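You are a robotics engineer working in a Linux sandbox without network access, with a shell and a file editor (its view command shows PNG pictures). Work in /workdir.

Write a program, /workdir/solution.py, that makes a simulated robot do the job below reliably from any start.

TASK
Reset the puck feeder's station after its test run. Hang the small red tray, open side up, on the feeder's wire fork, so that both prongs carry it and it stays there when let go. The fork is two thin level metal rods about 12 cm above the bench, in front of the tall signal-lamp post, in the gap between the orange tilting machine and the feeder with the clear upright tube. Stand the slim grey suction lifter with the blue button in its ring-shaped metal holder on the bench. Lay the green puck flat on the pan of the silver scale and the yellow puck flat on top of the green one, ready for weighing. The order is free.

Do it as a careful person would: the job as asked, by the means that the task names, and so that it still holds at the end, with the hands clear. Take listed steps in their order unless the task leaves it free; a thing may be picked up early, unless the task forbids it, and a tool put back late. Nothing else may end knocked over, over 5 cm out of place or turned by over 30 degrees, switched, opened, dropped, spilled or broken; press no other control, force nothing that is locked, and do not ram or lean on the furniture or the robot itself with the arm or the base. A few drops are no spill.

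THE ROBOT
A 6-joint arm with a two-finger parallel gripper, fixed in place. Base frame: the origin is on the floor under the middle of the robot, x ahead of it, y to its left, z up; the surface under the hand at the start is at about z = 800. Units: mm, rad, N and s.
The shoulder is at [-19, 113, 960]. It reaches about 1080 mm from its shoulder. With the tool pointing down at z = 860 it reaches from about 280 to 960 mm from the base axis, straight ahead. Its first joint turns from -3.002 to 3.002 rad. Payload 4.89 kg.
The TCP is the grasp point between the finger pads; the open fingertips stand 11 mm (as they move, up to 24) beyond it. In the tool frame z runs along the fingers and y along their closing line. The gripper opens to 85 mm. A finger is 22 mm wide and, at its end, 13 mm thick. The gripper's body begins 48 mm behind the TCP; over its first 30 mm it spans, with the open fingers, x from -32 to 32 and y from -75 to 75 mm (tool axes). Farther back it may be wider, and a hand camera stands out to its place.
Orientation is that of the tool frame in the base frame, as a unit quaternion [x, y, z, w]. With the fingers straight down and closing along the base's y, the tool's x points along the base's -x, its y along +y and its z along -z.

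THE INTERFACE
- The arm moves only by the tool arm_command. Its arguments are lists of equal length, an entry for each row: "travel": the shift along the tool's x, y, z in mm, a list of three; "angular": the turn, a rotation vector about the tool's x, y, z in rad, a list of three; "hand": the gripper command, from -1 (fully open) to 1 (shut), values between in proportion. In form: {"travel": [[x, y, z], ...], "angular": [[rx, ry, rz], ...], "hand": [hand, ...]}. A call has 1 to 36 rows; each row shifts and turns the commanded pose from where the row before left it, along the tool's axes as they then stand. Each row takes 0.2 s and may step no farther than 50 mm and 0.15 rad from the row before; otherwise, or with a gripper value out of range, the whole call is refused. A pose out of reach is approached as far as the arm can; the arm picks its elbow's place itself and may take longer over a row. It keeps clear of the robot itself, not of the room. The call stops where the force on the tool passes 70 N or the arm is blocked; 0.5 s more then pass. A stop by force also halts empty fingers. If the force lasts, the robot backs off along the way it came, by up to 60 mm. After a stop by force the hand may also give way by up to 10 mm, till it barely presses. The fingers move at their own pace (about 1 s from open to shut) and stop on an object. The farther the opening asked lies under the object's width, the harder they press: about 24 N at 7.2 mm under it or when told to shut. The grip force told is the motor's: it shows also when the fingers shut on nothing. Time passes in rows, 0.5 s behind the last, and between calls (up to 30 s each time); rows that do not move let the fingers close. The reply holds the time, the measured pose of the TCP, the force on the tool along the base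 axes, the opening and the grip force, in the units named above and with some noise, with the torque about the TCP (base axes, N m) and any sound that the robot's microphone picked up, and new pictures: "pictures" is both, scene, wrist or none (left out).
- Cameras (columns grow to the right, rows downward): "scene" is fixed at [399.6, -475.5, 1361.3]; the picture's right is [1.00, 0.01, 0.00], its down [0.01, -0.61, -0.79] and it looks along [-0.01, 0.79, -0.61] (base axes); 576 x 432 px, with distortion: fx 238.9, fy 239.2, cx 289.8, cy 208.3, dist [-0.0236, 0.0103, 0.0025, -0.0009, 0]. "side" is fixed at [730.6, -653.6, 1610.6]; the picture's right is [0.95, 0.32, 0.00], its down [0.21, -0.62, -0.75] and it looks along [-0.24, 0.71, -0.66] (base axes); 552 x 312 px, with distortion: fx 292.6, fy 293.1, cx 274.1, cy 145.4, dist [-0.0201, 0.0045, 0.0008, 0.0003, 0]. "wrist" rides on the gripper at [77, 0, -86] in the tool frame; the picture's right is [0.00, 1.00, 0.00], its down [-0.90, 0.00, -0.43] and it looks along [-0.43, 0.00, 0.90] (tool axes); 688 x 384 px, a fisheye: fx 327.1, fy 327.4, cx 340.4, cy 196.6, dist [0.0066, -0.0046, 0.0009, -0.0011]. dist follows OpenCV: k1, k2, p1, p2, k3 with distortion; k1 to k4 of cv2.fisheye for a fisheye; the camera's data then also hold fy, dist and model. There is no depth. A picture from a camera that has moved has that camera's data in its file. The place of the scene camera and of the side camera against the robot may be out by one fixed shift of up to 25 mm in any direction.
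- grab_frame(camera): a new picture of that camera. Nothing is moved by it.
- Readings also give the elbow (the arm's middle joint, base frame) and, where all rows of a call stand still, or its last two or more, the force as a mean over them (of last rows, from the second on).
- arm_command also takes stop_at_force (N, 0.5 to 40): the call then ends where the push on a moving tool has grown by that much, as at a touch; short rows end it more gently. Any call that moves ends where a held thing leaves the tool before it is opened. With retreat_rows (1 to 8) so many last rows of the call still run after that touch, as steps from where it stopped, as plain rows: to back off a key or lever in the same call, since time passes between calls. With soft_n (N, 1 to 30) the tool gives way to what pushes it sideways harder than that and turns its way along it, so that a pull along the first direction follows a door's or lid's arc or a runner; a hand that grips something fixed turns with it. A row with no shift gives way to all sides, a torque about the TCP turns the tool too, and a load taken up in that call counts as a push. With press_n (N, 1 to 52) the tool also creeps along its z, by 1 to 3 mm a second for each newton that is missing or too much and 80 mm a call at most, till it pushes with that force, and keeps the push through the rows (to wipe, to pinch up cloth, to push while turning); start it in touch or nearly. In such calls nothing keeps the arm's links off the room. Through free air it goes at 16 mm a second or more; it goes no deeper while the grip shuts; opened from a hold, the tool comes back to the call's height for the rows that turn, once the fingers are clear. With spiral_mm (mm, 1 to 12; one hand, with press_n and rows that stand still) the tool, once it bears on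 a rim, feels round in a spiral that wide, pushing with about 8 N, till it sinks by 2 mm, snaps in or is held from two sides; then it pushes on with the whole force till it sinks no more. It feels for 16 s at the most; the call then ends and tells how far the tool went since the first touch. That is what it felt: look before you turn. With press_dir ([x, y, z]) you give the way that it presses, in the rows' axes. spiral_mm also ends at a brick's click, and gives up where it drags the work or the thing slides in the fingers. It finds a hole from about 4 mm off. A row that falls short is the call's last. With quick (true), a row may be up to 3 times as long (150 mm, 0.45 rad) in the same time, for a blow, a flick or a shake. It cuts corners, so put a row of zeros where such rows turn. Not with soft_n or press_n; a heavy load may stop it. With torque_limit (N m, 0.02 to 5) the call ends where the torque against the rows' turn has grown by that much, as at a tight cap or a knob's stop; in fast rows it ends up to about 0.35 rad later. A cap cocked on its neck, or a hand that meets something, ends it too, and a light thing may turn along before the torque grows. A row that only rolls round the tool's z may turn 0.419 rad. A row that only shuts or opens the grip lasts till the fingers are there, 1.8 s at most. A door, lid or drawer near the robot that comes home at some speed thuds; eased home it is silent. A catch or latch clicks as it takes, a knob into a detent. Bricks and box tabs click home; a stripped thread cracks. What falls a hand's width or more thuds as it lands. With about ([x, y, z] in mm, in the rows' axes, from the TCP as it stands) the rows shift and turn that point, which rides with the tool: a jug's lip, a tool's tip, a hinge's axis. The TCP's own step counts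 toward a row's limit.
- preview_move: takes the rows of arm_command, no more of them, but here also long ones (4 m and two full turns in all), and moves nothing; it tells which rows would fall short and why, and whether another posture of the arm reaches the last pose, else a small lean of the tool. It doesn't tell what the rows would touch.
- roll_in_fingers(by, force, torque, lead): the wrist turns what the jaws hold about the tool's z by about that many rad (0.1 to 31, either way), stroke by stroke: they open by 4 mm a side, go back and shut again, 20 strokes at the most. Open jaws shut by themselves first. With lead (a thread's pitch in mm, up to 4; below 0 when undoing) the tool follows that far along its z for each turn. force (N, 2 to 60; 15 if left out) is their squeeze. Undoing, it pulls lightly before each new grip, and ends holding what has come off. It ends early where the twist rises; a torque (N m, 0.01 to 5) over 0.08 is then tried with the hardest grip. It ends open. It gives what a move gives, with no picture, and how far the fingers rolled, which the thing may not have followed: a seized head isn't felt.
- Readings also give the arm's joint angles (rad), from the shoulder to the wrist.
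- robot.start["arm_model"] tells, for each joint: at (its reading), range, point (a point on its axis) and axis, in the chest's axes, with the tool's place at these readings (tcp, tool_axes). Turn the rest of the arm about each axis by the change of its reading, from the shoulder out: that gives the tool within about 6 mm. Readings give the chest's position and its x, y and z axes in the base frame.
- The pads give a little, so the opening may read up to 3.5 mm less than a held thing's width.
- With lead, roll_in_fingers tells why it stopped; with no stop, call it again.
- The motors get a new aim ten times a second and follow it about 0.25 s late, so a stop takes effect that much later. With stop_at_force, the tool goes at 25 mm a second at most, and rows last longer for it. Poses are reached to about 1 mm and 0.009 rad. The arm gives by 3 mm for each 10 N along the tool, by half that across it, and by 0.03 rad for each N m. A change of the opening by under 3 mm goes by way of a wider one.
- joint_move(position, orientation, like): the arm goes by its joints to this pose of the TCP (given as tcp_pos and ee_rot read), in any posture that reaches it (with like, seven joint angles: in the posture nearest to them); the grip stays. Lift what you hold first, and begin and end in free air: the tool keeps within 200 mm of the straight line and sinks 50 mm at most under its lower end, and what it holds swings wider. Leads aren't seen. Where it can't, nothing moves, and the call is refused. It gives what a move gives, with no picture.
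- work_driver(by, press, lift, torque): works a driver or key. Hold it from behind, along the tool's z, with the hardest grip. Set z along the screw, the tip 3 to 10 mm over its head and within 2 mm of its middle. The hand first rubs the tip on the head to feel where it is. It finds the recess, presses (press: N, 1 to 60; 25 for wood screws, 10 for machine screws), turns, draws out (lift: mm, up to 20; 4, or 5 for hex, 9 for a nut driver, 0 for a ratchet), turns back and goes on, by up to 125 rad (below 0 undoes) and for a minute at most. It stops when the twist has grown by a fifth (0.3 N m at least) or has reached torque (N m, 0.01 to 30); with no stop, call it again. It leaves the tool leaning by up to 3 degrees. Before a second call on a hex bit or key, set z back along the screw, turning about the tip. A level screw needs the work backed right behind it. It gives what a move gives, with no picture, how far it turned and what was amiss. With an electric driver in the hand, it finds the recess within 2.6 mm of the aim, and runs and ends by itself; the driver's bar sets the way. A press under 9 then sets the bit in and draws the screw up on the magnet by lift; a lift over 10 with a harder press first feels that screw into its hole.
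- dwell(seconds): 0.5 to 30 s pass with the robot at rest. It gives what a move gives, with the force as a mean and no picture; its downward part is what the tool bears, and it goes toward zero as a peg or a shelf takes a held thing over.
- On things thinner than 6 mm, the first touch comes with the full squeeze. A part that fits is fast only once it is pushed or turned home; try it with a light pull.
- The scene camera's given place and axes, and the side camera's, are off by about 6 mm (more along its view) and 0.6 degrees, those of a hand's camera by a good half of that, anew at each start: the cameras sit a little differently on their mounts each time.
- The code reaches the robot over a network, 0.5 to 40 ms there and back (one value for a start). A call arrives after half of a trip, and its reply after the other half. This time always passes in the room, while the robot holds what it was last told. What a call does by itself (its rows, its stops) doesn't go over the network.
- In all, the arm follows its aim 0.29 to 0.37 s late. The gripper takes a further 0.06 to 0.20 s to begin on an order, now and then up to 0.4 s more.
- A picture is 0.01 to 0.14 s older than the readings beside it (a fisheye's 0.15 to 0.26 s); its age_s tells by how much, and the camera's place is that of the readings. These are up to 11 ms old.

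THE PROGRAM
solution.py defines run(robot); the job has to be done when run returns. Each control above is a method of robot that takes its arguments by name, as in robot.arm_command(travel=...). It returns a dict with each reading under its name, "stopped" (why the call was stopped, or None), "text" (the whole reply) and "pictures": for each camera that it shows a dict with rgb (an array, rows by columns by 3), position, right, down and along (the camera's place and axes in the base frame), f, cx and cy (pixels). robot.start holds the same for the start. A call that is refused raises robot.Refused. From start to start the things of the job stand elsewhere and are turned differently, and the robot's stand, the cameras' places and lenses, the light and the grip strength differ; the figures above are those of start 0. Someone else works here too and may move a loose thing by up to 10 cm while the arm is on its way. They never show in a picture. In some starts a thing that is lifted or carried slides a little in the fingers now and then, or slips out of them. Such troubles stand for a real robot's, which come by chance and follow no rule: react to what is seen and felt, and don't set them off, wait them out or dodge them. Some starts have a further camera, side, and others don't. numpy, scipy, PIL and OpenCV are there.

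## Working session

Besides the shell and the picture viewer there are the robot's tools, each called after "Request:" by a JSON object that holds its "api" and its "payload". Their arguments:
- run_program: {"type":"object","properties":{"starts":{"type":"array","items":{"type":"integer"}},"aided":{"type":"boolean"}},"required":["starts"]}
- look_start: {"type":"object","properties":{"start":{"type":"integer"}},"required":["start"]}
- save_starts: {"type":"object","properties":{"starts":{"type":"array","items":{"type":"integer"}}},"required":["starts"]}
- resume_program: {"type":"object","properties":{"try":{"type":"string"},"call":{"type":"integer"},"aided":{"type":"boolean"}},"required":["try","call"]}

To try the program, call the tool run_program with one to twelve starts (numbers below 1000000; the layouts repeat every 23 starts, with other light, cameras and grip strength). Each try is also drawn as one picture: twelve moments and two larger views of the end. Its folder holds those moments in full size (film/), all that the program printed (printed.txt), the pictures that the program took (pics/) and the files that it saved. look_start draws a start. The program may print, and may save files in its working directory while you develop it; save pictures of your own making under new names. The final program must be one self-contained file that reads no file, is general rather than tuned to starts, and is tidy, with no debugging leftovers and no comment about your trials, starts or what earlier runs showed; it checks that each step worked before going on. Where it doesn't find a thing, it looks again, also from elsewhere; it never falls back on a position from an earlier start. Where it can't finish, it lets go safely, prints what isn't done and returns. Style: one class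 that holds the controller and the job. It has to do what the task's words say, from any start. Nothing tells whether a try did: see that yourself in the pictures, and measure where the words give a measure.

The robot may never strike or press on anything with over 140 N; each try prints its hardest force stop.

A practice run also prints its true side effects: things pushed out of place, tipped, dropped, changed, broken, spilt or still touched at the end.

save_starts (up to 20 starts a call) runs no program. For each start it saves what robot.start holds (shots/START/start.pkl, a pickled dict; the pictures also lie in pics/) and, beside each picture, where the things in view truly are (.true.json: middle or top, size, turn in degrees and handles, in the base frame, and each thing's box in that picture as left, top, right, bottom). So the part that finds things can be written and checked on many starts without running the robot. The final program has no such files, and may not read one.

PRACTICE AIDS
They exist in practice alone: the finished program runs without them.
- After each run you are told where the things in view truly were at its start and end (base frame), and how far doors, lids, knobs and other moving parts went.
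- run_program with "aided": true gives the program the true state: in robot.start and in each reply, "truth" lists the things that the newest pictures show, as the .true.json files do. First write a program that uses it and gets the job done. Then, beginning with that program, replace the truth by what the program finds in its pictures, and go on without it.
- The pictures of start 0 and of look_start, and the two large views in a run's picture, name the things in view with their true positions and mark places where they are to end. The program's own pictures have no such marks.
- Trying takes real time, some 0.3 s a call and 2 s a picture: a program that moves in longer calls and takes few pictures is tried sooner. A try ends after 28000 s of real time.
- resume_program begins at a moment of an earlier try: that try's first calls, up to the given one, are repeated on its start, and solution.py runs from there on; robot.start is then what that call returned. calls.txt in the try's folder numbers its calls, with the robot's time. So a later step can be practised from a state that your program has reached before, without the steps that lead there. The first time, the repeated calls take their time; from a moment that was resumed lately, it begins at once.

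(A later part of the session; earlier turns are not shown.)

Request:
{"api": "run_program", "payload": {"starts": [171,172,173,174,175,176,177,178,179,180,181,182], "aided": false}}

```text
start 171: the program ran to its end; ended at 286 s after 236 calls; force stops 0; side effects: none; picture: runs/038_start171/film.png
truly, at the start (base frame, mm): catch tray middle [481.0, 57.0, 817.0], turned -55.0 degrees; tray fork under the feeder outlet top [611.0, 505.0, 925.0], turned 0.0 degrees; suction lifter middle [859.0, 53.0, 864.0], turned 15.0 degrees; lifter holder top [735.0, -270.0, 842.0], turned 0.0 degrees; puck middle [664.0, 15.0, 810.0], turned -87.0 degrees; bench scale pan top [345.0, -141.0, 818.0], turned 0.0 degrees; puck middle [815.0, 170.0, 810.0], turned 29.0 degrees; square block middle [520.0, -211.0, 814.0], turned 5.0 degrees; bench scale tare button middle [400.0, -245.0, 819.0], slid to -0.0 (shut 0.0, open 2.0); square block middle [580.0, -211.0, 814.0], turned -8.0 degrees; square block middle [520.0, -149.0, 814.0], turned 11.0 degrees; square block middle [580.0, -149.0, 814.0], turned -3.0 degrees; block tray middle [580.0, -179.0, 808.0], turned -1.0 degrees; square block middle [640.0, -211.0, 814.0], turned 2.0 degrees; square block middle [640.0, -149.0, 814.0], turned 6.0 degrees; bench scale middle [345.0, -159.0, 809.0], turned 0.0 degrees
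truly, at the end (base frame, mm): catch tray middle [610.0, 499.0, 942.0], turned 2.0 degrees; tray fork under the feeder outlet top [611.0, 505.0, 925.0], turned 0.0 degrees; suction lifter middle [736.0, -271.0, 872.0], turned 15.0 degrees; lifter holder top [735.0, -270.0, 842.0], turned 0.0 degrees; puck middle [344.0, -142.0, 828.0], turned -87.0 degrees; bench scale pan top [345.0, -141.0, 818.0], turned 0.0 degrees; puck middle [343.0, -141.0, 848.0], turned 30.0 degrees; lifter button middle [736.0, -271.0, 939.0], slid to -0.0 (shut 0.0, open 2.0); square block middle [580.0, -149.0, 814.0], turned -3.0 degrees; square block middle [520.0, -149.0, 814.0], turned 11.0 degrees; square block middle [640.0, -149.0, 814.0], turned 6.0 degrees; block tray middle [580.0, -179.0, 808.0], turned -1.0 degrees; square block middle [580.0, -211.0, 814.0], turned -8.0 degrees; orange cradle middle [474.0, 369.0, 1057.0], turned to 41.0 degrees (shut -45.0, open 45.0); square block middle [520.0, -211.0, 814.0], turned 5.0 degrees; square block middle [640.0, -211.0, 814.0], turned 2.0 degrees
truly, parts that move: bench scale tare button slides from 0 (shut) to 2 (open) mm: -0 at the start, -0 to -0 on the way, -0 at the end; orange cradle turns from -45 (shut) to 45 (open) degrees: 41 at the start, 41 to 41 on the way, 41 at the end; lifter button slides from 0 (shut) to 2 (open) mm: -0 at the start, -0 to -0 on the way, -0 at the end; pendant feed key slides from 0 (shut) to 2 (open) mm: -0 at the start, -0 to -0 on the way, -0 at the end; scan key slides from 0 (shut) to 2 (open) mm: -0 at the start, -0 to -0 on the way, -0 at the end; mode switch turns from -35 (shut) to 35 (open) degrees: 35 at the start, 35 to 35 on the way, 35 at the end; clear key slides from 0 (shut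) to 2 (open) mm: -0 at the start, -0 to -0 on the way, -0 at the end; pusher slides from 0 (shut) to 78 (open) mm: 0 at the start, 0 to 0 on the way, 0 at the end
done

start 172: the program ran to its end; ended at 306 s after 267 calls; force stops 0; side effects: none; picture: runs/038_start172/film.png
truly, at the start (base frame, mm): catch tray middle [485.0, -93.0, 817.0], turned 6.0 degrees; tray fork under the feeder outlet top [611.0, 405.0, 925.0], turned 0.0 degrees; suction lifter middle [669.0, -143.0, 864.0], turned -120.0 degrees; lifter holder top [735.0, -370.0, 842.0], turned 0.0 degrees; puck middle [748.0, -125.0, 810.0], turned -41.0 degrees; bench scale pan top [345.0, -377.0, 818.0], turned 0.0 degrees; puck middle [832.0, -22.0, 810.0], turned -156.0 degrees; orange cradle middle [474.0, 269.0, 1057.0], turned to 41.0 degrees (shut -45.0, open 45.0)
truly, at the end (base frame, mm): catch tray middle [609.0, 400.0, 942.0], turned 2.0 degrees; tray fork under the feeder outlet top [611.0, 405.0, 925.0], turned 0.0 degrees; suction lifter middle [735.0, -369.0, 872.0], turned -122.0 degrees; lifter holder top [735.0, -370.0, 842.0], turned 0.0 degrees; puck middle [347.0, -377.0, 828.0], turned -41.0 degrees; bench scale pan top [345.0, -377.0, 818.0], turned 0.0 degrees; puck middle [346.0, -377.0, 848.0], turned -157.0 degrees; lifter button middle [735.0, -369.0, 939.0], slid to -0.0 (shut 0.0, open 2.0); orange cradle middle [474.0, 269.0, 1057.0], turned to 41.0 degrees (shut -45.0, open 45.0); box middle [966.0, -80.0, 996.0], turned 1.0 degrees
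truly, parts that move: orange cradle turns from -45 (shut) to 45 (open) degrees: 41 at the start, 41 to 41 on the way, 41 at the end; pusher slides from 0 (shut) to 78 (open) mm: 0 at the start, 0 to 0 on the way, 0 at the end; lifter button slides from 0 (shut) to 2 (open) mm: -0 at the start, -0 to -0 on the way, -0 at the end; pendant feed key slides from 0 (shut) to 2 (open) mm: -0 at the start, -0 to -0 on the way, -0 at the end; scan key slides from 0 (shut) to 2 (open) mm: -0 at the start, -0 to -0 on the way, -0 at the end; mode switch turns from -35 (shut) to 35 (open) degrees: 35 at the start, 35 to 35 on the way, 35 at the end; clear key slides from 0 (shut) to 2 (open) mm: -0 at the start, -0 to -0 on the way, -0 at the end; bench scale tare button slides from 0 (shut) to 2 (open) mm: -0 at the start, -0 to -0 on the way, -0 at the end
done

start 173: the program ran to its end; ended at 329 s after 281 calls; force stops 0; side effects: none; picture: runs/038_start173/film.png
truly, at the start (base frame, mm): catch tray middle [302.0, 585.0, 817.0], turned 95.0 degrees; tray fork under the feeder outlet top [4.0, 860.0, 925.0], turned 45.0 degrees; suction lifter middle [474.0, 478.0, 864.0], turned -63.0 degrees; lifter holder top [640.0, 399.0, 842.0], turned 45.0 degrees; puck middle [432.0, 528.0, 810.0], turned -150.0 degrees; bench scale pan top [359.0, 129.0, 818.0], turned 45.0 degrees; puck middle [598.0, 562.0, 810.0], turned 4.0 degrees; orange cradle middle [4.0, 667.0, 1057.0], turned to 41.0 degrees (shut -45.0, open 45.0); lifter button middle [474.0, 478.0, 931.0], slid to -0.0 (shut 0.0, open 2.0)
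truly, at the end (base frame, mm): catch tray middle [6.0, 855.0, 942.0], turned 49.0 degrees; tray fork under the feeder outlet top [4.0, 860.0, 925.0], turned 45.0 degrees; suction lifter middle [641.0, 399.0, 872.0], turned -63.0 degrees; lifter holder top [640.0, 399.0, 842.0], turned 45.0 degrees; puck middle [359.0, 130.0, 828.0], turned -150.0 degrees; bench scale pan top [359.0, 129.0, 818.0], turned 45.0 degrees; puck middle [357.0, 130.0, 848.0], turned 4.0 degrees; lifter button middle [641.0, 399.0, 939.0], slid to -0.0 (shut 0.0, open 2.0); orange cradle middle [4.0, 667.0, 1057.0], turned to 41.0 degrees (shut -45.0, open 45.0); box middle [598.0, 768.0, 996.0], turned 46.0 degrees; square block middle [530.0, 290.0, 814.0], turned 42.0 degrees; square block middle [488.0, 247.0, 814.0], turned 56.0 degrees; square block middle [573.0, 332.0, 814.0], turned 51.0 degrees
truly, parts that move: orange cradle turns from -45 (shut) to 45 (open) degrees: 41 at the start, 41 to 41 on the way, 41 at the end; lifter button slides from 0 (shut) to 2 (open) mm: -0 at the start, -0 to -0 on the way, -0 at the end; bench scale tare button slides from 0 (shut) to 2 (open) mm: -0 at the start, -0 to -0 on the way, -0 at the end; pendant feed key slides from 0 (shut) to 2 (open) mm: -0 at the start, -0 to -0 on the way, -0 at the end; scan key slides from 0 (shut) to 2 (open) mm: -0 at the start, -0 to -0 on the way, -0 at the end; clear key slides from 0 (shut) to 2 (open) mm: -0 at the start, -0 to -0 on the way, -0 at the end; mode switch turns from -35 (shut) to 35 (open) degrees: 35 at the start, 35 to 35 on the way, 35 at the end; pusher slides from 0 (shut) to 78 (open) mm: 0 at the start, 0 to 0 on the way, 0 at the end
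trouble: the fingers missed the tray
done

start 174: the program ran to its end; ended at 338 s after 280 calls; force stops 0; side effects: none; picture: runs/038_start174/film.png
truly, at the start (base frame, mm): catch tray middle [456.0, -193.0, 817.0], turned -121.0 degrees; tray fork under the feeder outlet top [931.0, -145.0, 925.0], turned -45.0 degrees; suction lifter middle [659.0, -673.0, 864.0], turned 159.0 degrees; lifter holder top [471.0, -781.0, 842.0], turned -45.0 degrees; puck middle [784.0, -554.0, 810.0], turned 118.0 degrees; bench scale pan top [330.0, -370.0, 818.0], turned -45.0 degrees; puck middle [691.0, -580.0, 810.0], turned 49.0 degrees; bench scale tare button middle [295.0, -483.0, 819.0], slid to -0.0 (shut 0.0, open 2.0); bench scale middle [317.0, -383.0, 809.0], turned -45.0 degrees
truly, at the end (base frame, mm): catch tray middle [931.0, -146.0, 942.0], turned -43.0 degrees; tray fork under the feeder outlet top [931.0, -145.0, 925.0], turned -45.0 degrees; suction lifter middle [473.0, -783.0, 872.0], turned 159.0 degrees; lifter holder top [471.0, -781.0, 842.0], turned -45.0 degrees; puck middle [329.0, -370.0, 828.0], turned 117.0 degrees; bench scale pan top [330.0, -370.0, 818.0], turned -45.0 degrees; puck middle [328.0, -368.0, 848.0], turned 50.0 degrees; square block middle [490.0, -542.0, 814.0], turned -48.0 degrees; square block middle [448.0, -500.0, 814.0], turned -34.0 degrees; square block middle [533.0, -585.0, 814.0], turned -39.0 degrees; lifter button middle [473.0, -783.0, 939.0], slid to -0.0 (shut 0.0, open 2.0); square block middle [446.0, -586.0, 814.0], turned -53.0 degrees; block tray middle [469.0, -563.0, 808.0], turned -46.0 degrees; square block middle [404.0, -544.0, 814.0], turned -40.0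 degrees; square block middle [489.0, -628.0, 814.0], turned -43.0 degrees; orange cradle middle [738.0, -145.0, 1057.0], turned to 41.0 degrees (shut -45.0, open 45.0)
truly, parts that move: bench scale tare button slides from 0 (shut) to 2 (open) mm: -0 at the start, -0 to -0 on the way, -0 at the end; orange cradle turns from -45 (shut) to 45 (open) degrees: 41 at the start, 41 to 41 on the way, 41 at the end; lifter button slides from 0 (shut) to 2 (open) mm: -0 at the start, -0 to -0 on the way, -0 at the end; pendant feed key slides from 0 (shut) to 2 (open) mm: -0 at the start, -0 to -0 on the way, -0 at the end; scan key slides from 0 (shut) to 2 (open) mm: -0 at the start, -0 to -0 on the way, -0 at the end; clear key slides from 0 (shut) to 2 (open) mm: -0 at the start, -0 to -0 on the way, -0 at the end; mode switch turns from -35 (shut) to 35 (open) degrees: 35 at the start, 35 to 35 on the way, 35 at the end; pusher slides from 0 (shut) to 78 (open) mm: 0 at the start, 0 to 0 on the way, 0 at the end
done

start 175: the program ran to its end; ended at 336 s after 269 calls; force stops 0; side effects: none; picture: runs/038_start175/film.png
truly, at the start (base frame, mm): catch tray middle [566.0, -430.0, 817.0], turned -119.0 degrees; tray fork under the feeder outlet top [860.0, -75.0, 925.0], turned -45.0 degrees; suction lifter middle [543.0, -644.0, 864.0], turned 163.0 degrees; lifter holder top [400.0, -710.0, 842.0], turned -45.0 degrees; puck middle [795.0, -331.0, 810.0], turned -120.0 degrees; bench scale pan top [268.0, -291.0, 818.0], turned -45.0 degrees; puck middle [813.0, -447.0, 810.0], turned 25.0 degrees; orange cradle middle [667.0, -74.0, 1057.0], turned to 41.0 degrees (shut -45.0, open 45.0); square block middle [386.0, -420.0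, 814.0], turned -34.0 degrees; square block middle [429.0, -462.0, 814.0], turned -48.0 degrees; lifter button middle [543.0, -644.0, 931.0], slid to -0.0 (shut 0.0, open 2.0); square block middle [342.0, -464.0, 814.0], turned -40.0 degrees; square block middle [471.0, -505.0, 814.0], turned -39.0 degrees; block tray middle [407.0, -483.0, 808.0], turned -46.0 degrees; square block middle [385.0, -506.0, 814.0], turned -53.0 degrees
truly, at the end (base frame, mm): catch tray middle [856.0, -77.0, 942.0], turned -41.0 degrees; tray fork under the feeder outlet top [860.0, -75.0, 925.0], turned -45.0 degrees; suction lifter middle [402.0, -709.0, 872.0], turned 163.0 degrees; lifter holder top [400.0, -710.0, 842.0], turned -45.0 degrees; puck middle [266.0, -288.0, 828.0], turned -120.0 degrees; bench scale pan top [268.0, -291.0, 818.0], turned -45.0 degrees; puck middle [266.0, -287.0, 848.0], turned 69.0 degrees; square block middle [429.0, -462.0, 814.0], turned -48.0 degrees; square block middle [386.0, -420.0, 814.0], turned -34.0 degrees; square block middle [471.0, -505.0, 814.0], turned -39.0 degrees; square block middle [385.0, -506.0, 814.0], turned -53.0 degrees; lifter button middle [402.0, -709.0, 939.0], slid to -0.0 (shut 0.0, open 2.0); block tray middle [407.0, -483.0, 808.0], turned -46.0 degrees; square block middle [342.0, -464.0, 814.0], turned -40.0 degrees; square block middle [427.0, -549.0, 814.0], turned -43.0 degrees; orange cradle middle [667.0, -74.0, 1057.0], turned to 41.0 degrees (shut -45.0, open 45.0)
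truly, parts that move: orange cradle turns from -45 (shut) to 45 (open) degrees: 41 at the start, 41 to 41 on the way, 41 at the end; lifter button slides from 0 (shut) to 2 (open) mm: -0 at the start, -0 to -0 on the way, -0 at the end; bench scale tare button slides from 0 (shut) to 2 (open) mm: -0 at the start, -0 to -0 on the way, -0 at the end; pendant feed key slides from 0 (shut) to 2 (open) mm: -0 at the start, -0 to -0 on the way, -0 at the end; scan key slides from 0 (shut) to 2 (open) mm: -0 at the start, -0 to -0 on the way, -0 at the end; mode switch turns from -35 (shut) to 35 (open) degrees: 35 at the start, 35 to 35 on the way, 35 at the end; clear key slides from 0 (shut) to 2 (open) mm: -0 at the start, -0 to -0 on the way, -0 at the end; pusher slides from 0 (shut) to 78 (open) mm: 0 at the start, 0 to 0 on the way, 0 at the end
done

start 176: the program ran to its end; ended at 284 s after 241 calls; force stops 0; side effects: none; picture: runs/038_start176/film.png
truly, at the start (base frame, mm): catch tray middle [605.0, 155.0, 817.0], turned 88.0 degrees; tray fork under the feeder outlet top [611.0, 655.0, 925.0], turned 0.0 degrees; suction lifter middle [827.0, 24.0, 864.0], turned -114.0 degrees; lifter holder top [735.0, -120.0, 842.0], turned 0.0 degrees; puck middle [848.0, 172.0, 810.0], turned 19.0 degrees; bench scale pan top [345.0, -62.0, 818.0], turned 0.0 degrees; puck middle [779.0, 259.0, 810.0], turned 124.0 degrees; orange cradle middle [474.0, 519.0, 1057.0], turned to 41.0 degrees (shut -45.0, open 45.0)
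truly, at the end (base frame, mm): catch tray middle [613.0, 651.0, 942.0], turned -175.0 degrees; tray fork under the feeder outlet top [611.0, 655.0, 925.0], turned 0.0 degrees; suction lifter middle [736.0, -120.0, 872.0], turned -111.0 degrees; lifter holder top [735.0, -120.0, 842.0], turned 0.0 degrees; puck middle [342.0, -60.0, 828.0], turned 83.0 degrees; bench scale pan top [345.0, -62.0, 818.0], turned 0.0 degrees; puck middle [341.0, -59.0, 848.0], turned 97.0 degrees; lifter button middle [736.0, -120.0, 939.0], slid to -0.0 (shut 0.0, open 2.0); orange cradle middle [474.0, 519.0, 1057.0], turned to 41.0 degrees (shut -45.0, open 45.0); square block middle [580.0, -70.0, 814.0], turned -3.0 degrees; square block middle [520.0, -70.0, 814.0], turned 11.0 degrees; square block middle [640.0, -70.0, 814.0], turned 6.0 degrees; box middle [966.0, 170.0, 996.0], turned 1.0 degrees; block tray middle [580.0, -100.0, 808.0], turned -1.0 degrees
truly, parts that move: orange cradle turns from -45 (shut) to 45 (open) degrees: 41 at the start, 41 to 41 on the way, 41 at the end; lifter button slides from 0 (shut) to 2 (open) mm: -0 at the start, -0 to -0 on the way, -0 at the end; pendant feed key slides from 0 (shut) to 2 (open) mm: -0 at the start, -0 to -0 on the way, -0 at the end; scan key slides from 0 (shut) to 2 (open) mm: -0 at the start, -0 to -0 on the way, -0 at the end; clear key slides from 0 (shut) to 2 (open) mm: -0 at the start, -0 to -0 on the way, -0 at the end; mode switch turns from -35 (shut) to 35 (open) degrees: 35 at the start, 35 to 35 on the way, 35 at the end; bench scale tare button slides from 0 (shut) to 2 (open) mm: -0 at the start, -0 to -0 on the way, -0 at the end; stop button cap turns from 0 (shut) to 50 (open) degrees: -0 at the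 start, -0 to -0 on the way, -0 at the end
done

start 177: the program ran to its end; ended at 300 s after 247 calls; force stops 0; side effects: none; picture: runs/038_start177/film.png
truly, at the start (base frame, mm): catch tray middle [628.0, 82.0, 817.0], turned 29.0 degrees; tray fork under the feeder outlet top [661.0, 555.0, 925.0], turned 0.0 degrees; suction lifter middle [777.0, 162.0, 864.0], turned 6.0 degrees; lifter holder top [785.0, -220.0, 842.0], turned 0.0 degrees; puck middle [903.0, 120.0, 810.0], turned -128.0 degrees; bench scale pan top [357.0, -122.0, 818.0], turned 0.0 degrees; puck middle [824.0, -8.0, 810.0], turned -59.0 degrees; orange cradle middle [524.0, 419.0, 1057.0], turned to 41.0 degrees (shut -45.0, open 45.0); lifter button middle [777.0, 162.0, 931.0], slid to -0.0 (shut 0.0, open 2.0)
truly, at the end (base frame, mm): catch tray middle [660.0, 550.0, 942.0], turned 2.0 degrees; tray fork under the feeder outlet top [661.0, 555.0, 925.0], turned 0.0 degrees; suction lifter middle [786.0, -221.0, 872.0], turned 6.0 degrees; lifter holder top [785.0, -220.0, 842.0], turned 0.0 degrees; puck middle [359.0, -123.0, 828.0], turned -98.0 degrees; bench scale pan top [357.0, -122.0, 818.0], turned 0.0 degrees; puck middle [359.0, -122.0, 848.0], turned -74.0 degrees; lifter button middle [786.0, -221.0, 939.0], slid to -0.0 (shut 0.0, open 2.0); square block middle [652.0, -130.0, 814.0], turned 6.0 degrees; square block middle [592.0, -130.0, 814.0], turned -3.0 degrees; square block middle [532.0, -130.0, 814.0], turned 11.0 degrees; orange cradle middle [524.0, 419.0, 1057.0], turned to 41.0 degrees (shut -45.0, open 45.0); block tray middle [592.0, -160.0, 808.0], turned -1.0 degrees; square block middle [652.0, -192.0, 814.0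], turned 2.0 degrees; square block middle [592.0, -192.0, 814.0], turned -8.0 degrees; box middle [1016.0, 70.0, 996.0], turned 1.0 degrees
truly, parts that move: orange cradle turns from -45 (shut) to 45 (open) degrees: 41 at the start, 41 to 41 on the way, 41 at the end; lifter button slides from 0 (shut) to 2 (open) mm: -0 at the start, -0 to -0 on the way, -0 at the end; pendant feed key slides from 0 (shut) to 2 (open) mm: -0 at the start, -0 to -0 on the way, -0 at the end; scan key slides from 0 (shut) to 2 (open) mm: -0 at the start, -0 to -0 on the way, -0 at the end; mode switch turns from -35 (shut) to 35 (open) degrees: 35 at the start, 35 to 35 on the way, 35 at the end; clear key slides from 0 (shut) to 2 (open) mm: -0 at the start, -0 to -0 on the way, -0 at the end; bench scale tare button slides from 0 (shut) to 2 (open) mm: -0 at the start, -0 to -0 on the way, -0 at the end; pusher slides from 0 (shut) to 78 (open) mm: 0 at the start, 0 to 0 on the way, 0 at the end
done

start 178: the program ran to its end; ended at 372 s after 304 calls; force stops 0; side effects: none; picture: runs/038_start178/film.png
truly, at the start (base frame, mm): catch tray middle [236.0, 712.0, 817.0], turned -90.0 degrees; tray fork under the feeder outlet top [4.0, 860.0, 925.0], turned 45.0 degrees; suction lifter middle [390.0, 662.0, 864.0], turned 155.0 degrees; lifter holder top [640.0, 399.0, 842.0], turned 45.0 degrees; puck middle [448.0, 728.0, 810.0], turned 1.0 degrees; bench scale pan top [254.0, 234.0, 818.0], turned 45.0 degrees; puck middle [334.0, 856.0, 810.0], turned -140.0 degrees; orange cradle middle [4.0, 667.0, 1057.0], turned to 41.0 degrees (shut -45.0, open 45.0)
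truly, at the end (base frame, mm): catch tray middle [7.0, 855.0, 942.0], turned -131.0 degrees; tray fork under the feeder outlet top [4.0, 860.0, 925.0], turned 45.0 degrees; suction lifter middle [642.0, 400.0, 872.0], turned 154.0 degrees; lifter holder top [640.0, 399.0, 842.0], turned 45.0 degrees; puck middle [251.0, 233.0, 828.0], turned -44.0 degrees; bench scale pan top [254.0, 234.0, 818.0], turned 45.0 degrees; puck middle [251.0, 233.0, 848.0], turned -141.0 degrees; square block middle [426.0, 394.0, 814.0], turned 42.0 degrees; square block middle [383.0, 352.0, 814.0], turned 56.0 degrees; square block middle [468.0, 437.0, 814.0], turned 51.0 degrees; lifter button middle [642.0, 400.0, 939.0], slid to -0.0 (shut 0.0, open 2.0); block tray middle [447.0, 373.0, 808.0], turned 44.0 degrees; square block middle [470.0, 351.0, 814.0], turned 37.0 degrees; square block middle [427.0, 308.0, 814.0], turned 50.0 degrees; square block middle [512.0, 393.0, 814.0], turned 47.0 degrees; orange cradle middle [4.0, 667.0, 1057.0], turned to 41.0 degrees (shut -45.0, open 45.0)
truly, parts that move: orange cradle turns from -45 (shut) to 45 (open) degrees: 41 at the start, 41 to 41 on the way, 41 at the end; lifter button slides from 0 (shut) to 2 (open) mm: -0 at the start, -0 to -0 on the way, -0 at the end; bench scale tare button slides from 0 (shut) to 2 (open) mm: -0 at the start, -0 to -0 on the way, -0 at the end; pendant feed key slides from 0 (shut) to 2 (open) mm: -0 at the start, -0 to -0 on the way, -0 at the end; scan key slides from 0 (shut) to 2 (open) mm: -0 at the start, -0 to -0 on the way, -0 at the end; clear key slides from 0 (shut) to 2 (open) mm: -0 at the start, -0 to -0 on the way, -0 at the end; mode switch turns from -35 (shut) to 35 (open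) degrees: 35 at the start, 35 to 35 on the way, 35 at the end; pusher slides from 0 (shut) to 78 (open) mm: 0 at the start, 0 to 0 on the way, 0 at the end
done

start 179: the program ran to its end; ended at 277 s after 231 calls; force stops 0; side effects: none; picture: runs/038_start179/film.png
truly, at the start (base frame, mm): catch tray middle [679.0, 110.0, 817.0], turned -8.0 degrees; tray fork under the feeder outlet top [611.0, 605.0, 925.0], turned 0.0 degrees; suction lifter middle [675.0, -80.0, 864.0], turned 170.0 degrees; lifter holder top [735.0, -170.0, 842.0], turned 0.0 degrees; puck middle [845.0, 5.0, 810.0], turned -58.0 degrees; bench scale pan top [345.0, -149.0, 818.0], turned 0.0 degrees; puck middle [674.0, 229.0, 810.0], turned 127.0 degrees; lifter button middle [675.0, -80.0, 931.0], slid to -0.0 (shut 0.0, open 2.0); orange cradle middle [474.0, 469.0, 1057.0], turned to 41.0 degrees (shut -45.0, open 45.0)
truly, at the end (base frame, mm): catch tray middle [610.0, 603.0, 942.0], turned 4.0 degrees; tray fork under the feeder outlet top [611.0, 605.0, 925.0], turned 0.0 degrees; suction lifter middle [736.0, -173.0, 872.0], turned 169.0 degrees; lifter holder top [735.0, -170.0, 842.0], turned 0.0 degrees; puck middle [346.0, -150.0, 828.0], turned -58.0 degrees; bench scale pan top [345.0, -149.0, 818.0], turned 0.0 degrees; puck middle [345.0, -149.0, 848.0], turned 127.0 degrees; lifter button middle [736.0, -173.0, 939.0], slid to -0.0 (shut 0.0, open 2.0); orange cradle middle [474.0, 469.0, 1057.0], turned to 41.0 degrees (shut -45.0, open 45.0); box middle [966.0, 120.0, 996.0], turned 1.0 degrees; square block middle [580.0, -157.0, 814.0], turned -3.0 degrees; square block middle [520.0, -157.0, 814.0], turned 11.0 degrees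; square block middle [640.0, -157.0, 814.0], turned 6.0 degrees
truly, parts that move: lifter button slides from 0 (shut) to 2 (open) mm: -0 at the start, -0 to -0 on the way, -0 at the end; orange cradle turns from -45 (shut) to 45 (open) degrees: 41 at the start, 41 to 41 on the way, 41 at the end; scan key slides from 0 (shut) to 2 (open) mm: -0 at the start, -0 to -0 on the way, -0 at the end; mode switch turns from -35 (shut) to 35 (open) degrees: 35 at the start, 35 to 35 on the way, 35 at the end; pendant feed key slides from 0 (shut) to 2 (open) mm: -0 at the start, -0 to -0 on the way, -0 at the end; clear key slides from 0 (shut) to 2 (open) mm: -0 at the start, -0 to -0 on the way, -0 at the end; bench scale tare button slides from 0 (shut) to 2 (open) mm: -0 at the start, -0 to -0 on the way, -0 at the end; pusher slides from 0 (shut) to 78 (open) mm: 0 at the start, 0 to 0 on the way, 0 at the end
done

start 180: the program ran to its end; ended at 321 s after 262 calls; force stops 0; side effects: none; picture: runs/038_start180/film.png
truly, at the start (base frame, mm): catch tray middle [413.0, 472.0, 817.0], turned -23.0 degrees; tray fork under the feeder outlet top [75.0, 789.0, 925.0], turned 45.0 degrees; suction lifter middle [564.0, 643.0, 864.0], turned -70.0 degrees; lifter holder top [711.0, 329.0, 842.0], turned 45.0 degrees; puck middle [621.0, 580.0, 810.0], turned 154.0 degrees; bench scale pan top [320.0, 168.0, 818.0], turned 45.0 degrees; puck middle [345.0, 664.0, 810.0], turned 110.0 degrees; orange cradle middle [74.0, 596.0, 1057.0], turned to 41.0 degrees (shut -45.0, open 45.0)
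truly, at the end (base frame, mm): catch tray middle [77.0, 785.0, 942.0], turned 47.0 degrees; tray fork under the feeder outlet top [75.0, 789.0, 925.0], turned 45.0 degrees; suction lifter middle [713.0, 328.0, 872.0], turned -70.0 degrees; lifter holder top [711.0, 329.0, 842.0], turned 45.0 degrees; puck middle [319.0, 169.0, 828.0], turned 169.0 degrees; bench scale pan top [320.0, 168.0, 818.0], turned 45.0 degrees; puck middle [318.0, 169.0, 848.0], turned 110.0 degrees; square block middle [492.0, 329.0, 814.0], turned 42.0 degrees; square block middle [449.0, 286.0, 814.0], turned 56.0 degrees; square block middle [534.0, 371.0, 814.0], turned 51.0 degrees; lifter button middle [713.0, 328.0, 939.0], slid to -0.0 (shut 0.0, open 2.0); block tray middle [513.0, 307.0, 808.0], turned 44.0 degrees; square block middle [535.0, 285.0, 814.0], turned 37.0 degrees; square block middle [493.0, 242.0, 814.0], turned 50.0 degrees; square block middle [578.0, 327.0, 814.0], turned 47.0 degrees; orange cradle middle [74.0, 596.0, 1057.0], turned to 41.0 degrees (shut -45.0, open 45.0)
truly, parts that move: orange cradle turns from -45 (shut) to 45 (open) degrees: 41 at the start, 41 to 41 on the way, 41 at the end; bench scale tare button slides from 0 (shut) to 2 (open) mm: -0 at the start, -0 to -0 on the way, -0 at the end; lifter button slides from 0 (shut) to 2 (open) mm: -0 at the start, -0 to -0 on the way, -0 at the end; pendant feed key slides from 0 (shut) to 2 (open) mm: -0 at the start, -0 to -0 on the way, -0 at the end; scan key slides from 0 (shut) to 2 (open) mm: -0 at the start, -0 to -0 on the way, -0 at the end; mode switch turns from -35 (shut) to 35 (open) degrees: 35 at the start, 35 to 35 on the way, 35 at the end; clear key slides from 0 (shut) to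 2 (open) mm: -0 at the start, -0 to -0 on the way, -0 at the end; stop button cap turns from 0 (shut) to 50 (open) degrees: -0 at the start, -0 to -0 on the way, -0 at the end
done

start 181: the program ran to its end; ended at 324 s after 283 calls; force stops 0; side effects: none; picture: runs/038_start181/film.png
truly, at the start (base frame, mm): catch tray middle [627.0, 78.0, 817.0], turned 121.0 degrees; tray fork under the feeder outlet top [661.0, 555.0, 925.0], turned 0.0 degrees; suction lifter middle [763.0, 60.0, 864.0], turned -121.0 degrees; lifter holder top [785.0, -220.0, 842.0], turned 0.0 degrees; puck middle [786.0, 227.0, 810.0], turned 105.0 degrees; bench scale pan top [395.0, -212.0, 818.0], turned 0.0 degrees; puck middle [763.0, -51.0, 810.0], turned -11.0 degrees
truly, at the end (base frame, mm): catch tray middle [661.0, 550.0, 942.0], turned -178.0 degrees; tray fork under the feeder outlet top [661.0, 555.0, 925.0], turned 0.0 degrees; suction lifter middle [787.0, -220.0, 872.0], turned -121.0 degrees; lifter holder top [785.0, -220.0, 842.0], turned 0.0 degrees; puck middle [394.0, -212.0, 828.0], turned 99.0 degrees; bench scale pan top [395.0, -212.0, 818.0], turned 0.0 degrees; puck middle [395.0, -212.0, 848.0], turned -11.0 degrees; lifter button middle [787.0, -220.0, 939.0], slid to -0.0 (shut 0.0, open 2.0); orange cradle middle [524.0, 419.0, 1057.0], turned to 41.0 degrees (shut -45.0, open 45.0); box middle [1016.0, 70.0, 996.0], turned 1.0 degrees; square block middle [630.0, -220.0, 814.0], turned -3.0 degrees; square block middle [570.0, -220.0, 814.0], turned 11.0 degrees; square block middle [690.0, -220.0, 814.0], turned 6.0 degrees
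truly, parts that move: orange cradle turns from -45 (shut) to 45 (open) degrees: 41 at the start, 41 to 41 on the way, 41 at the end; lifter button slides from 0 (shut) to 2 (open) mm: -0 at the start, -0 to -0 on the way, -0 at the end; pendant feed key slides from 0 (shut) to 2 (open) mm: -0 at the start, -0 to -0 on the way, -0 at the end; scan key slides from 0 (shut) to 2 (open) mm: -0 at the start, -0 to -0 on the way, -0 at the end; mode switch turns from -35 (shut) to 35 (open) degrees: 35 at the start, 35 to 35 on the way, 35 at the end; clear key slides from 0 (shut) to 2 (open) mm: -0 at the start, -0 to -0 on the way, -0 at the end; bench scale tare button slides from 0 (shut) to 2 (open) mm: -0 at the start, -0 to -0 on the way, -0 at the end; pusher slides from 0 (shut) to 78 (open) mm: 0 at the start, 0 to 0 on the way, 0 at the end
trouble: the green puck slipped out of the fingers
done

start 182: the program ran to its end; ended at 304 s after 264 calls; force stops 0; side effects: none; picture: runs/038_start182/film.png
truly, at the start (base frame, mm): catch tray middle [668.0, 241.0, 817.0], turned -67.0 degrees; tray fork under the feeder outlet top [611.0, 705.0, 925.0], turned 0.0 degrees; suction lifter middle [789.0, 380.0, 864.0], turned -21.0 degrees; lifter holder top [735.0, -70.0, 842.0], turned 0.0 degrees; puck middle [678.0, 389.0, 810.0], turned 2.0 degrees; bench scale pan top [345.0, 94.0, 818.0], turned 0.0 degrees; puck middle [843.0, 228.0, 810.0], turned 134.0 degrees; square block middle [580.0, 86.0, 814.0], turned -3.0 degrees; square block middle [640.0, 86.0, 814.0], turned 6.0 degrees; square block middle [520.0, 86.0, 814.0], turned 11.0 degrees; square block middle [580.0, 24.0, 814.0], turned -8.0 degrees; square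 block middle [640.0, 24.0, 814.0], turned 2.0 degrees; block tray middle [580.0, 56.0, 808.0], turned -1.0 degrees; square block middle [520.0, 24.0, 814.0], turned 5.0 degrees; pendant feed key middle [870.0, -55.0, 917.0], slid to -0.0 (shut 0.0, open 2.0); bench scale tare button middle [400.0, -10.0, 819.0], slid to -0.0 (shut 0.0, open 2.0)
truly, at the end (base frame, mm): catch tray middle [612.0, 700.0, 942.0], turned 2.0 degrees; tray fork under the feeder outlet top [611.0, 705.0, 925.0], turned 0.0 degrees; suction lifter middle [735.0, -69.0, 872.0], turned -21.0 degrees; lifter holder top [735.0, -70.0, 842.0], turned 0.0 degrees; puck middle [345.0, 94.0, 828.0], turned 17.0 degrees; bench scale pan top [345.0, 94.0, 818.0], turned 0.0 degrees; puck middle [340.0, 98.0, 848.0], turned 104.0 degrees; square block middle [580.0, 86.0, 814.0], turned -3.0 degrees; square block middle [520.0, 86.0, 814.0], turned 11.0 degrees; square block middle [640.0, 86.0, 814.0], turned 6.0 degrees; lifter button middle [735.0, -69.0, 939.0], slid to -0.0 (shut 0.0, open 2.0); block tray middle [580.0, 56.0, 808.0], turned -1.0 degrees; square block middle [580.0, 24.0, 814.0], turned -8.0 degrees; square block middle [520.0, 24.0, 814.0], turned 5.0 degrees; square block middle [640.0, 24.0, 814.0], turned 2.0 degrees; orange cradle middle [474.0, 569.0, 1057.0], turned to 41.0 degrees (shut -45.0, open 45.0)
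truly, parts that move: pendant feed key slides from 0 (shut) to 2 (open) mm: -0 at the start, -0 to -0 on the way, -0 at the end; bench scale tare button slides from 0 (shut) to 2 (open) mm: -0 at the start, -0 to -0 on the way, -0 at the end; orange cradle turns from -45 (shut) to 45 (open) degrees: 41 at the start, 41 to 41 on the way, 41 at the end; lifter button slides from 0 (shut) to 2 (open) mm: -0 at the start, -0 to -0 on the way, -0 at the end; scan key slides from 0 (shut) to 2 (open) mm: -0 at the start, -0 to -0 on the way, -0 at the end; mode switch turns from -35 (shut) to 35 (open) degrees: 35 at the start, 35 to 35 on the way, 35 at the end; clear key slides from 0 (shut) to 2 (open) mm: -0 at the start, -0 to -0 on the way, -0 at the end; pusher slides from 0 (shut) to 78 (open) mm: 0 at the start, 0 to 0 on the way, 0 at the end
done
```

View /workdir/runs/038_start182/film.png

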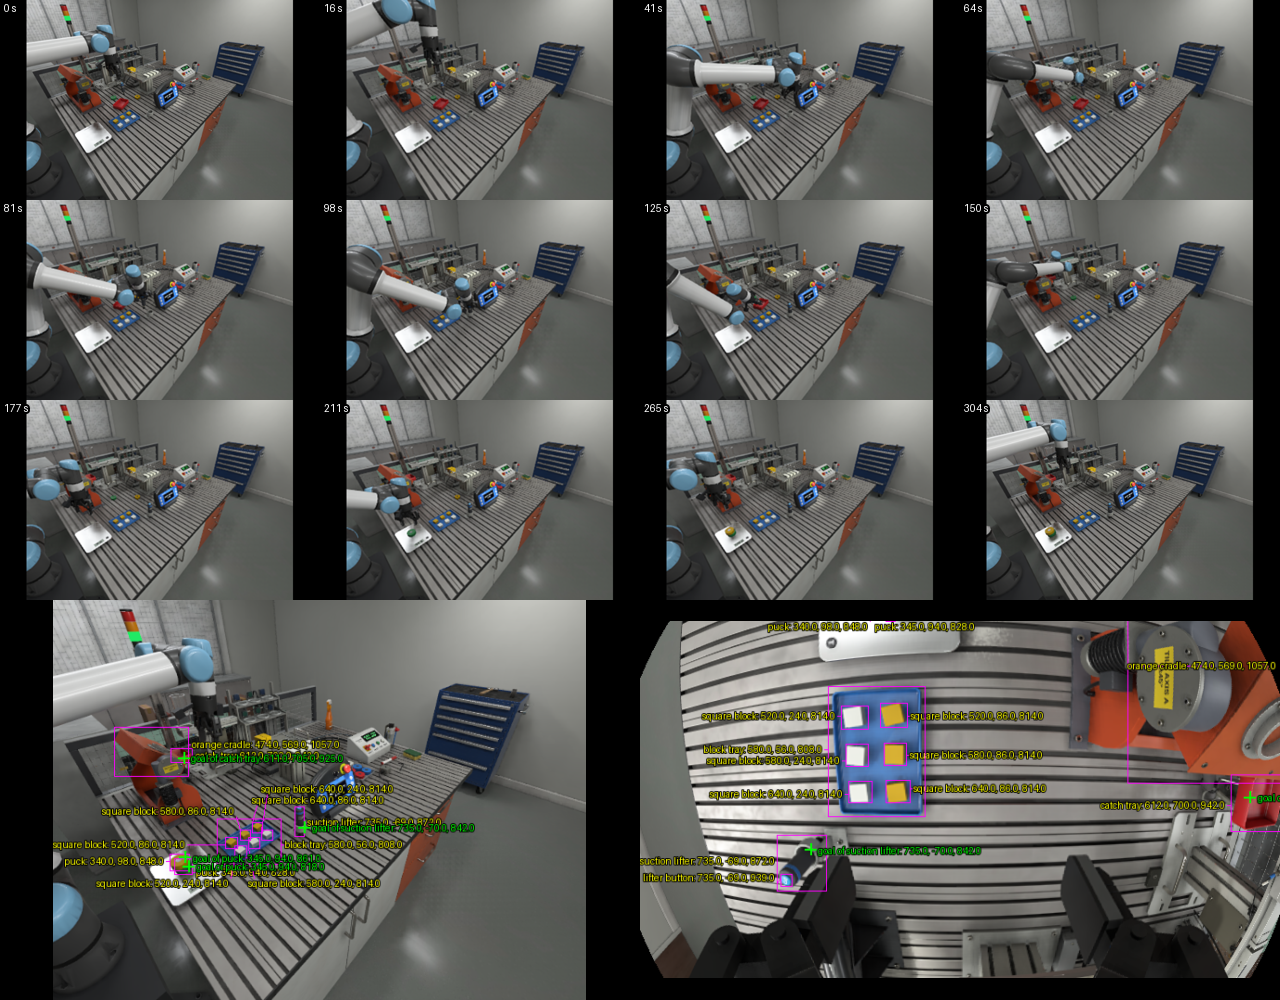

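View /workdir/runs/038_start181/film.png

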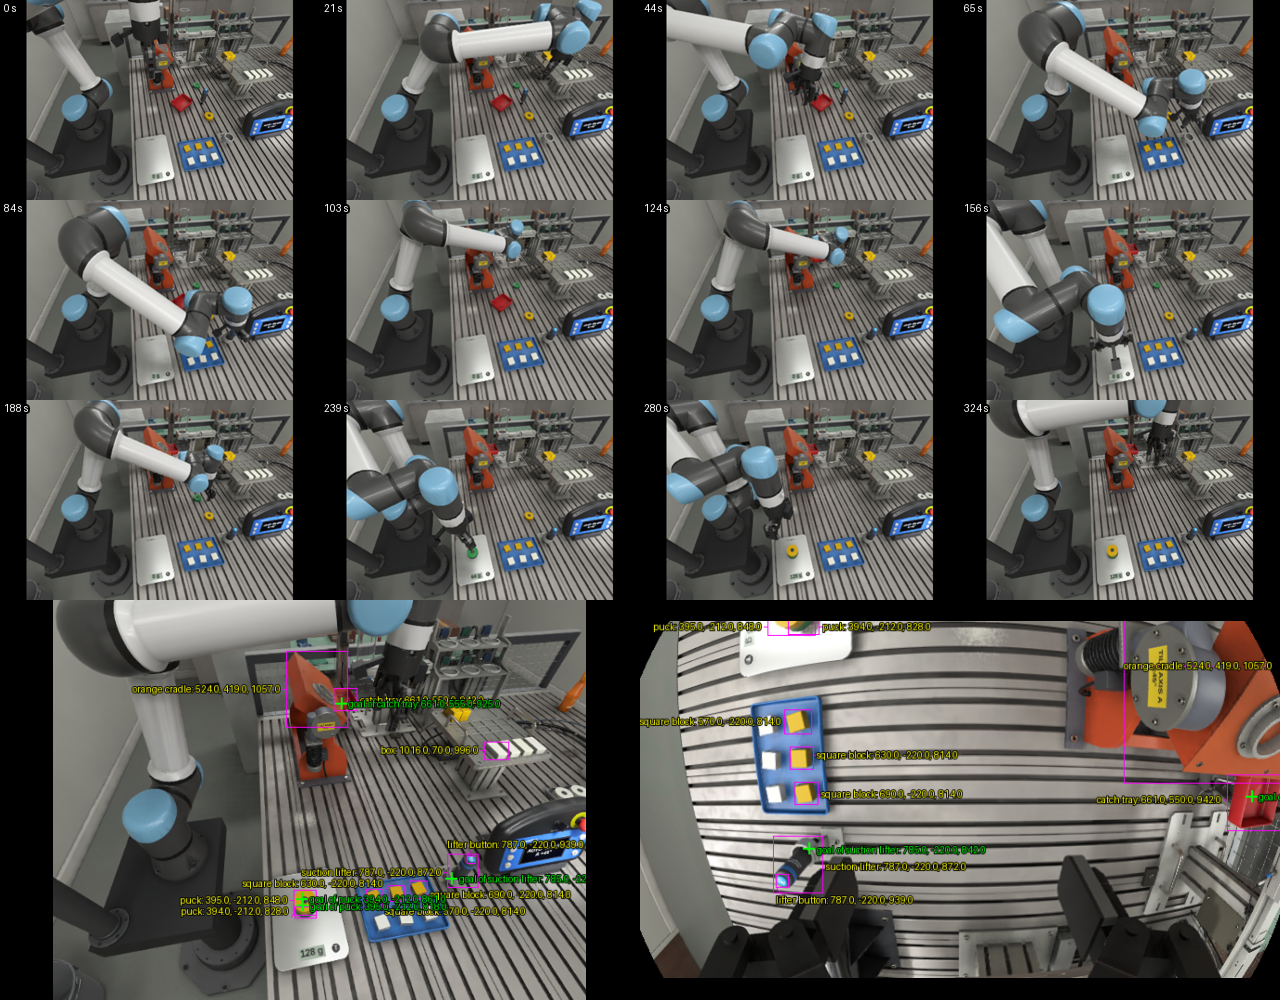

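```bash
cd /workdir && ls runs/038_start182 runs/038_start182/pics | head -70 && tail -75 runs/038_start182/calls.txt | cut -c1-200
```

```text
runs/038_start182:
calls.txt
film
film.png
pics
printed.txt
solution.py

runs/038_start182/pics:
000_scene.json
000_scene.png
000_side.json
000_side.png
000_wrist.json
000_wrist.png
004_wrist.json
004_wrist.png
009_wrist.json
009_wrist.png
013_wrist.json
013_wrist.png
018_wrist.json
018_wrist.png
022_wrist.json
022_wrist.png
027_wrist.json
027_wrist.png
031_wrist.json
031_wrist.png
036_wrist.json
036_wrist.png
041_wrist.json
041_wrist.png
046_wrist.json
046_wrist.png
051_wrist.json
051_wrist.png
055_wrist.json
055_wrist.png
060_wrist.json
060_wrist.png
064_wrist.json
064_wrist.png
069_wrist.json
069_wrist.png
075_wrist.json
075_wrist.png
087_wrist.json
087_wrist.png
095_wrist.json
095_wrist.png
116_wrist.json
116_wrist.png
121_wrist.json
121_wrist.png
126_wrist.json
126_wrist.png
130_wrist.json
130_wrist.png
136_wrist.json
136_wrist.png
143_wrist.json
143_wrist.png
149_wrist.json
149_wrist.png
165_wrist.json
165_wrist.png
169_wrist.json
169_wrist.png
175_wrist.json
190 220.6 s preview_move
191 224.1 s arm_command
192 225.1 s dwell
193 225.1 s grab_frame
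194 227.3 s arm_command
195 229.9 s arm_command
196 230.8 s arm_command
197 232.8 s arm_command
198 233.8 s dwell
199 233.8 s grab_frame
200 236.6 s arm_command
201 236.7 s preview_move
202 241.9 s arm_command
203 242.9 s dwell
204 242.9 s grab_frame
205 243.0 s preview_move
206 243.8 s arm_command
207 246.5 s arm_command
208 247.3 s arm_command
209 248.2 s arm_command
210 249.0 s arm_command
211 251.8 s arm_command
212 253.1 s arm_command
213 256.1 s arm_command
214 257.2 s arm_command
215 257.2 s preview_move
216 260.4 s arm_command
217 261.5 s arm_command
218 262.5 s dwell
219 262.5 s grab_frame
220 262.5 s preview_move
221 265.4 s arm_command
222 266.4 s dwell
223 266.4 s grab_frame
224 267.3 s arm_command
225 267.3 s preview_move
226 268.1 s arm_command
227 269.1 s dwell
228 269.1 s grab_frame
229 269.2 s preview_move
230 272.6 s arm_command
231 273.6 s dwell
232 273.6 s grab_frame
233 274.5 s arm_command
234 274.6 s preview_move
235 275.6 s arm_command
236 276.6 s dwell
237 276.6 s grab_frame
238 276.6 s preview_move
239 279.5 s arm_command
240 280.5 s dwell
241 280.5 s grab_frame
242 281.3 s arm_command
243 281.4 s preview_move
244 285.6 s arm_command
245 286.6 s dwell
246 286.6 s grab_frame
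247 286.6 s preview_move
248 287.9 s arm_command
249 288.9 s dwell
250 288.9 s grab_frame
251 290.2 s arm_command
252 290.2 s preview_move
253 294.4 s arm_command
254 295.4 s dwell
255 295.4 s grab_frame
256 295.4 s preview_move
257 298.2 s arm_command
258 299.2 s dwell
259 299.3 s grab_frame
260 299.4 s preview_move
261 301.8 s arm_command
262 302.8 s dwell
263 302.8 s grab_frame
264 303.7 s arm_command
```

```bash
cd /workdir && python3 - <<'E'
from PIL import Image
d='runs/038_start182/pics/'
ims=[Image.open(d+f'{n}_wrist.png').convert('RGB') for n in (199,204,219,223)]
W,H=ims[0].size
m=Image.new('RGB',(2*W,2*H))
for k,i in enumerate(ims): m.paste(i,((k%2)*W,(k//2)*H))
m.save('/tmp/m182.png')
E
cat dev/lib.py | head -80
```

```text
import sys,pickle,types,numpy as np,cv2,json,glob
sys.path.insert(0,'/workdir')
def build(*extra):
    src=''.join(open('/workdir/src/'+f).read() for f in ('a_geometry.py','b_vision.py','c_control.py')+extra)
    m=types.ModuleType('sol'); exec(compile(src,'sol','exec'),m.__dict__); return m
from mont import mont
def bgr(s): return s.rgb[...,::-1].copy()
import tab2
def fake(S,n):
    class R:
        class Refused(Exception): pass
        def __init__(s,st): s.start=st
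        def dwell(s,**k): return s.start
        def grab_frame(s,**k): return s.start
        def preview_move(s,**k): return {}
    j=S.StationReset(R(pickle.load(open(f'/workdir/shots/{n}/start.pkl','rb'))))
    o,a,_=tab2.station(n); j.station=S.frame(np.r_[o,0],(0,0,a)); return j
STARTS=[1,3,4,5,7,11,12,13,17,19,21,32]
def survey(S,n,run='011',cal=True):
    import os
    A,B,F,rough=pickle.load(open(f'/workdir/runs/{run}_start{n}/survey.pkl','rb'))
    j=fake(S,n); w=S.white_level(A+B)
    for s in A+B+F: s.white=w; s.layers={}; s.clear=S.clear_view(s)
    f=f'/workdir/runs/{run}_start{n}/mount.npy'
    if not os.path.exists(f): np.save(f,S.mount_error(A+B))
    j.mount=np.load(f); j.white=w
    if cal:
        for s in A+B+F: s.camera=s.given@j.mount
    return j,A,B,F
def rgb_over(S,shots,pts):
    out=[]
    for s in shots:
        p=S.project(s,pts); m=S.sample(s.clear,p)
        out.append((cv2.remap(s.rgb,p.astype(np.float32),None,cv2.INTER_CUBIC)*(0.3+0.7*m[...,None])).astype(np.uint8)[::-1,:,::-1])
    return out
def load(S,run,n):
    m,mount,white,st=pickle.load(open(f'/workdir/runs/{run}_start{n}/metas.pkl','rb'))
    files=sorted(glob.glob(f'/workdir/runs/{run}_start{n}/pics/*_wrist.png'),key=lambda f:int(f.split('/')[-1].split('_')[0])); files=files[len(files)-len(m):]
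    shots=[]
    for k,f in zip(m,files):
        s=types.SimpleNamespace(**k); s.rgb=cv2.imread(f)[...,::-1].copy(); s.layers={}; s.white=white; s.camera=s.given@mount; s.clear=S.clear_view(s); s.file=f; shots.append(s)
    j=fake(S,n%23); j.station=st; j.mount=mount; j.white=white
    return j,shots
def from_station(S,j,p):
    return np.r_[j.at(*p[:3]),S.heading_of(j.station)+p[3]*S.DEG,p[4]*S.DEG]
def nearest(S,j,pose,opening,k=4):
    b=S.hand_balls(opening); c=S.apply(S.tool_frame(pose),b[:,:3]); r=b[:,3]
    e,ac,ar=j.posture(pose[None]); c=np.r_[c,ac[0]]; r=np.r_[r,ar]; out=[]
    for name,(pl,h,rad) in S.FIXTURES.items():
        d=S.distance_to((j.station@pl,h,rad),c)-r; i=d.argmin(); out.append((round(float(d[i]),1),name,b[i].round().tolist() if i<len(b) else 'arm%d'%(i-len(b))))
    return sorted(out)[:k]Traceback (most recent call last):
  File "<stdin>", line 3, in <module>
    fp = builtins.open(filename, "rb")
FileNotFoundError: [Errno 2] No such file or directory: 'runs/038_start182/pics/204_wrist.png'
```

View /tmp/m182.png

```text
The path /tmp/m182.png does not exist. Please provide a valid path.
```

```bash
cd /workdir && ls runs/038_start182/pics/*wrist.png | tail -16 && python3 - <<'E'
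from PIL import Image
import glob
fs=sorted(glob.glob('runs/038_start182/pics/*_wrist.png'))
sel=fs[-12:-8]
print(sel)
ims=[Image.open(f).convert('RGB') for f in sel]
W,H=ims[0].size
m=Image.new('RGB',(2*W,2*H))
for k,i in enumerate(ims): m.paste(i,((k%2)*W,(k//2)*H))
m.save('/tmp/m182.png')
E
```

```text
runs/038_start182/pics/213_wrist.png
runs/038_start182/pics/217_wrist.png
runs/038_start182/pics/223_wrist.png
runs/038_start182/pics/229_wrist.png
runs/038_start182/pics/235_wrist.png
runs/038_start182/pics/251_wrist.png
runs/038_start182/pics/256_wrist.png
runs/038_start182/pics/261_wrist.png
runs/038_start182/pics/265_wrist.png
runs/038_start182/pics/270_wrist.png
runs/038_start182/pics/275_wrist.png
runs/038_start182/pics/280_wrist.png
runs/038_start182/pics/284_wrist.png
runs/038_start182/pics/290_wrist.png
runs/038_start182/pics/294_wrist.png
runs/038_start182/pics/298_wrist.png
['runs/038_start182/pics/235_wrist.png', 'runs/038_start182/pics/251_wrist.png', 'runs/038_start182/pics/256_wrist.png', 'runs/038_start182/pics/261_wrist.png']
```

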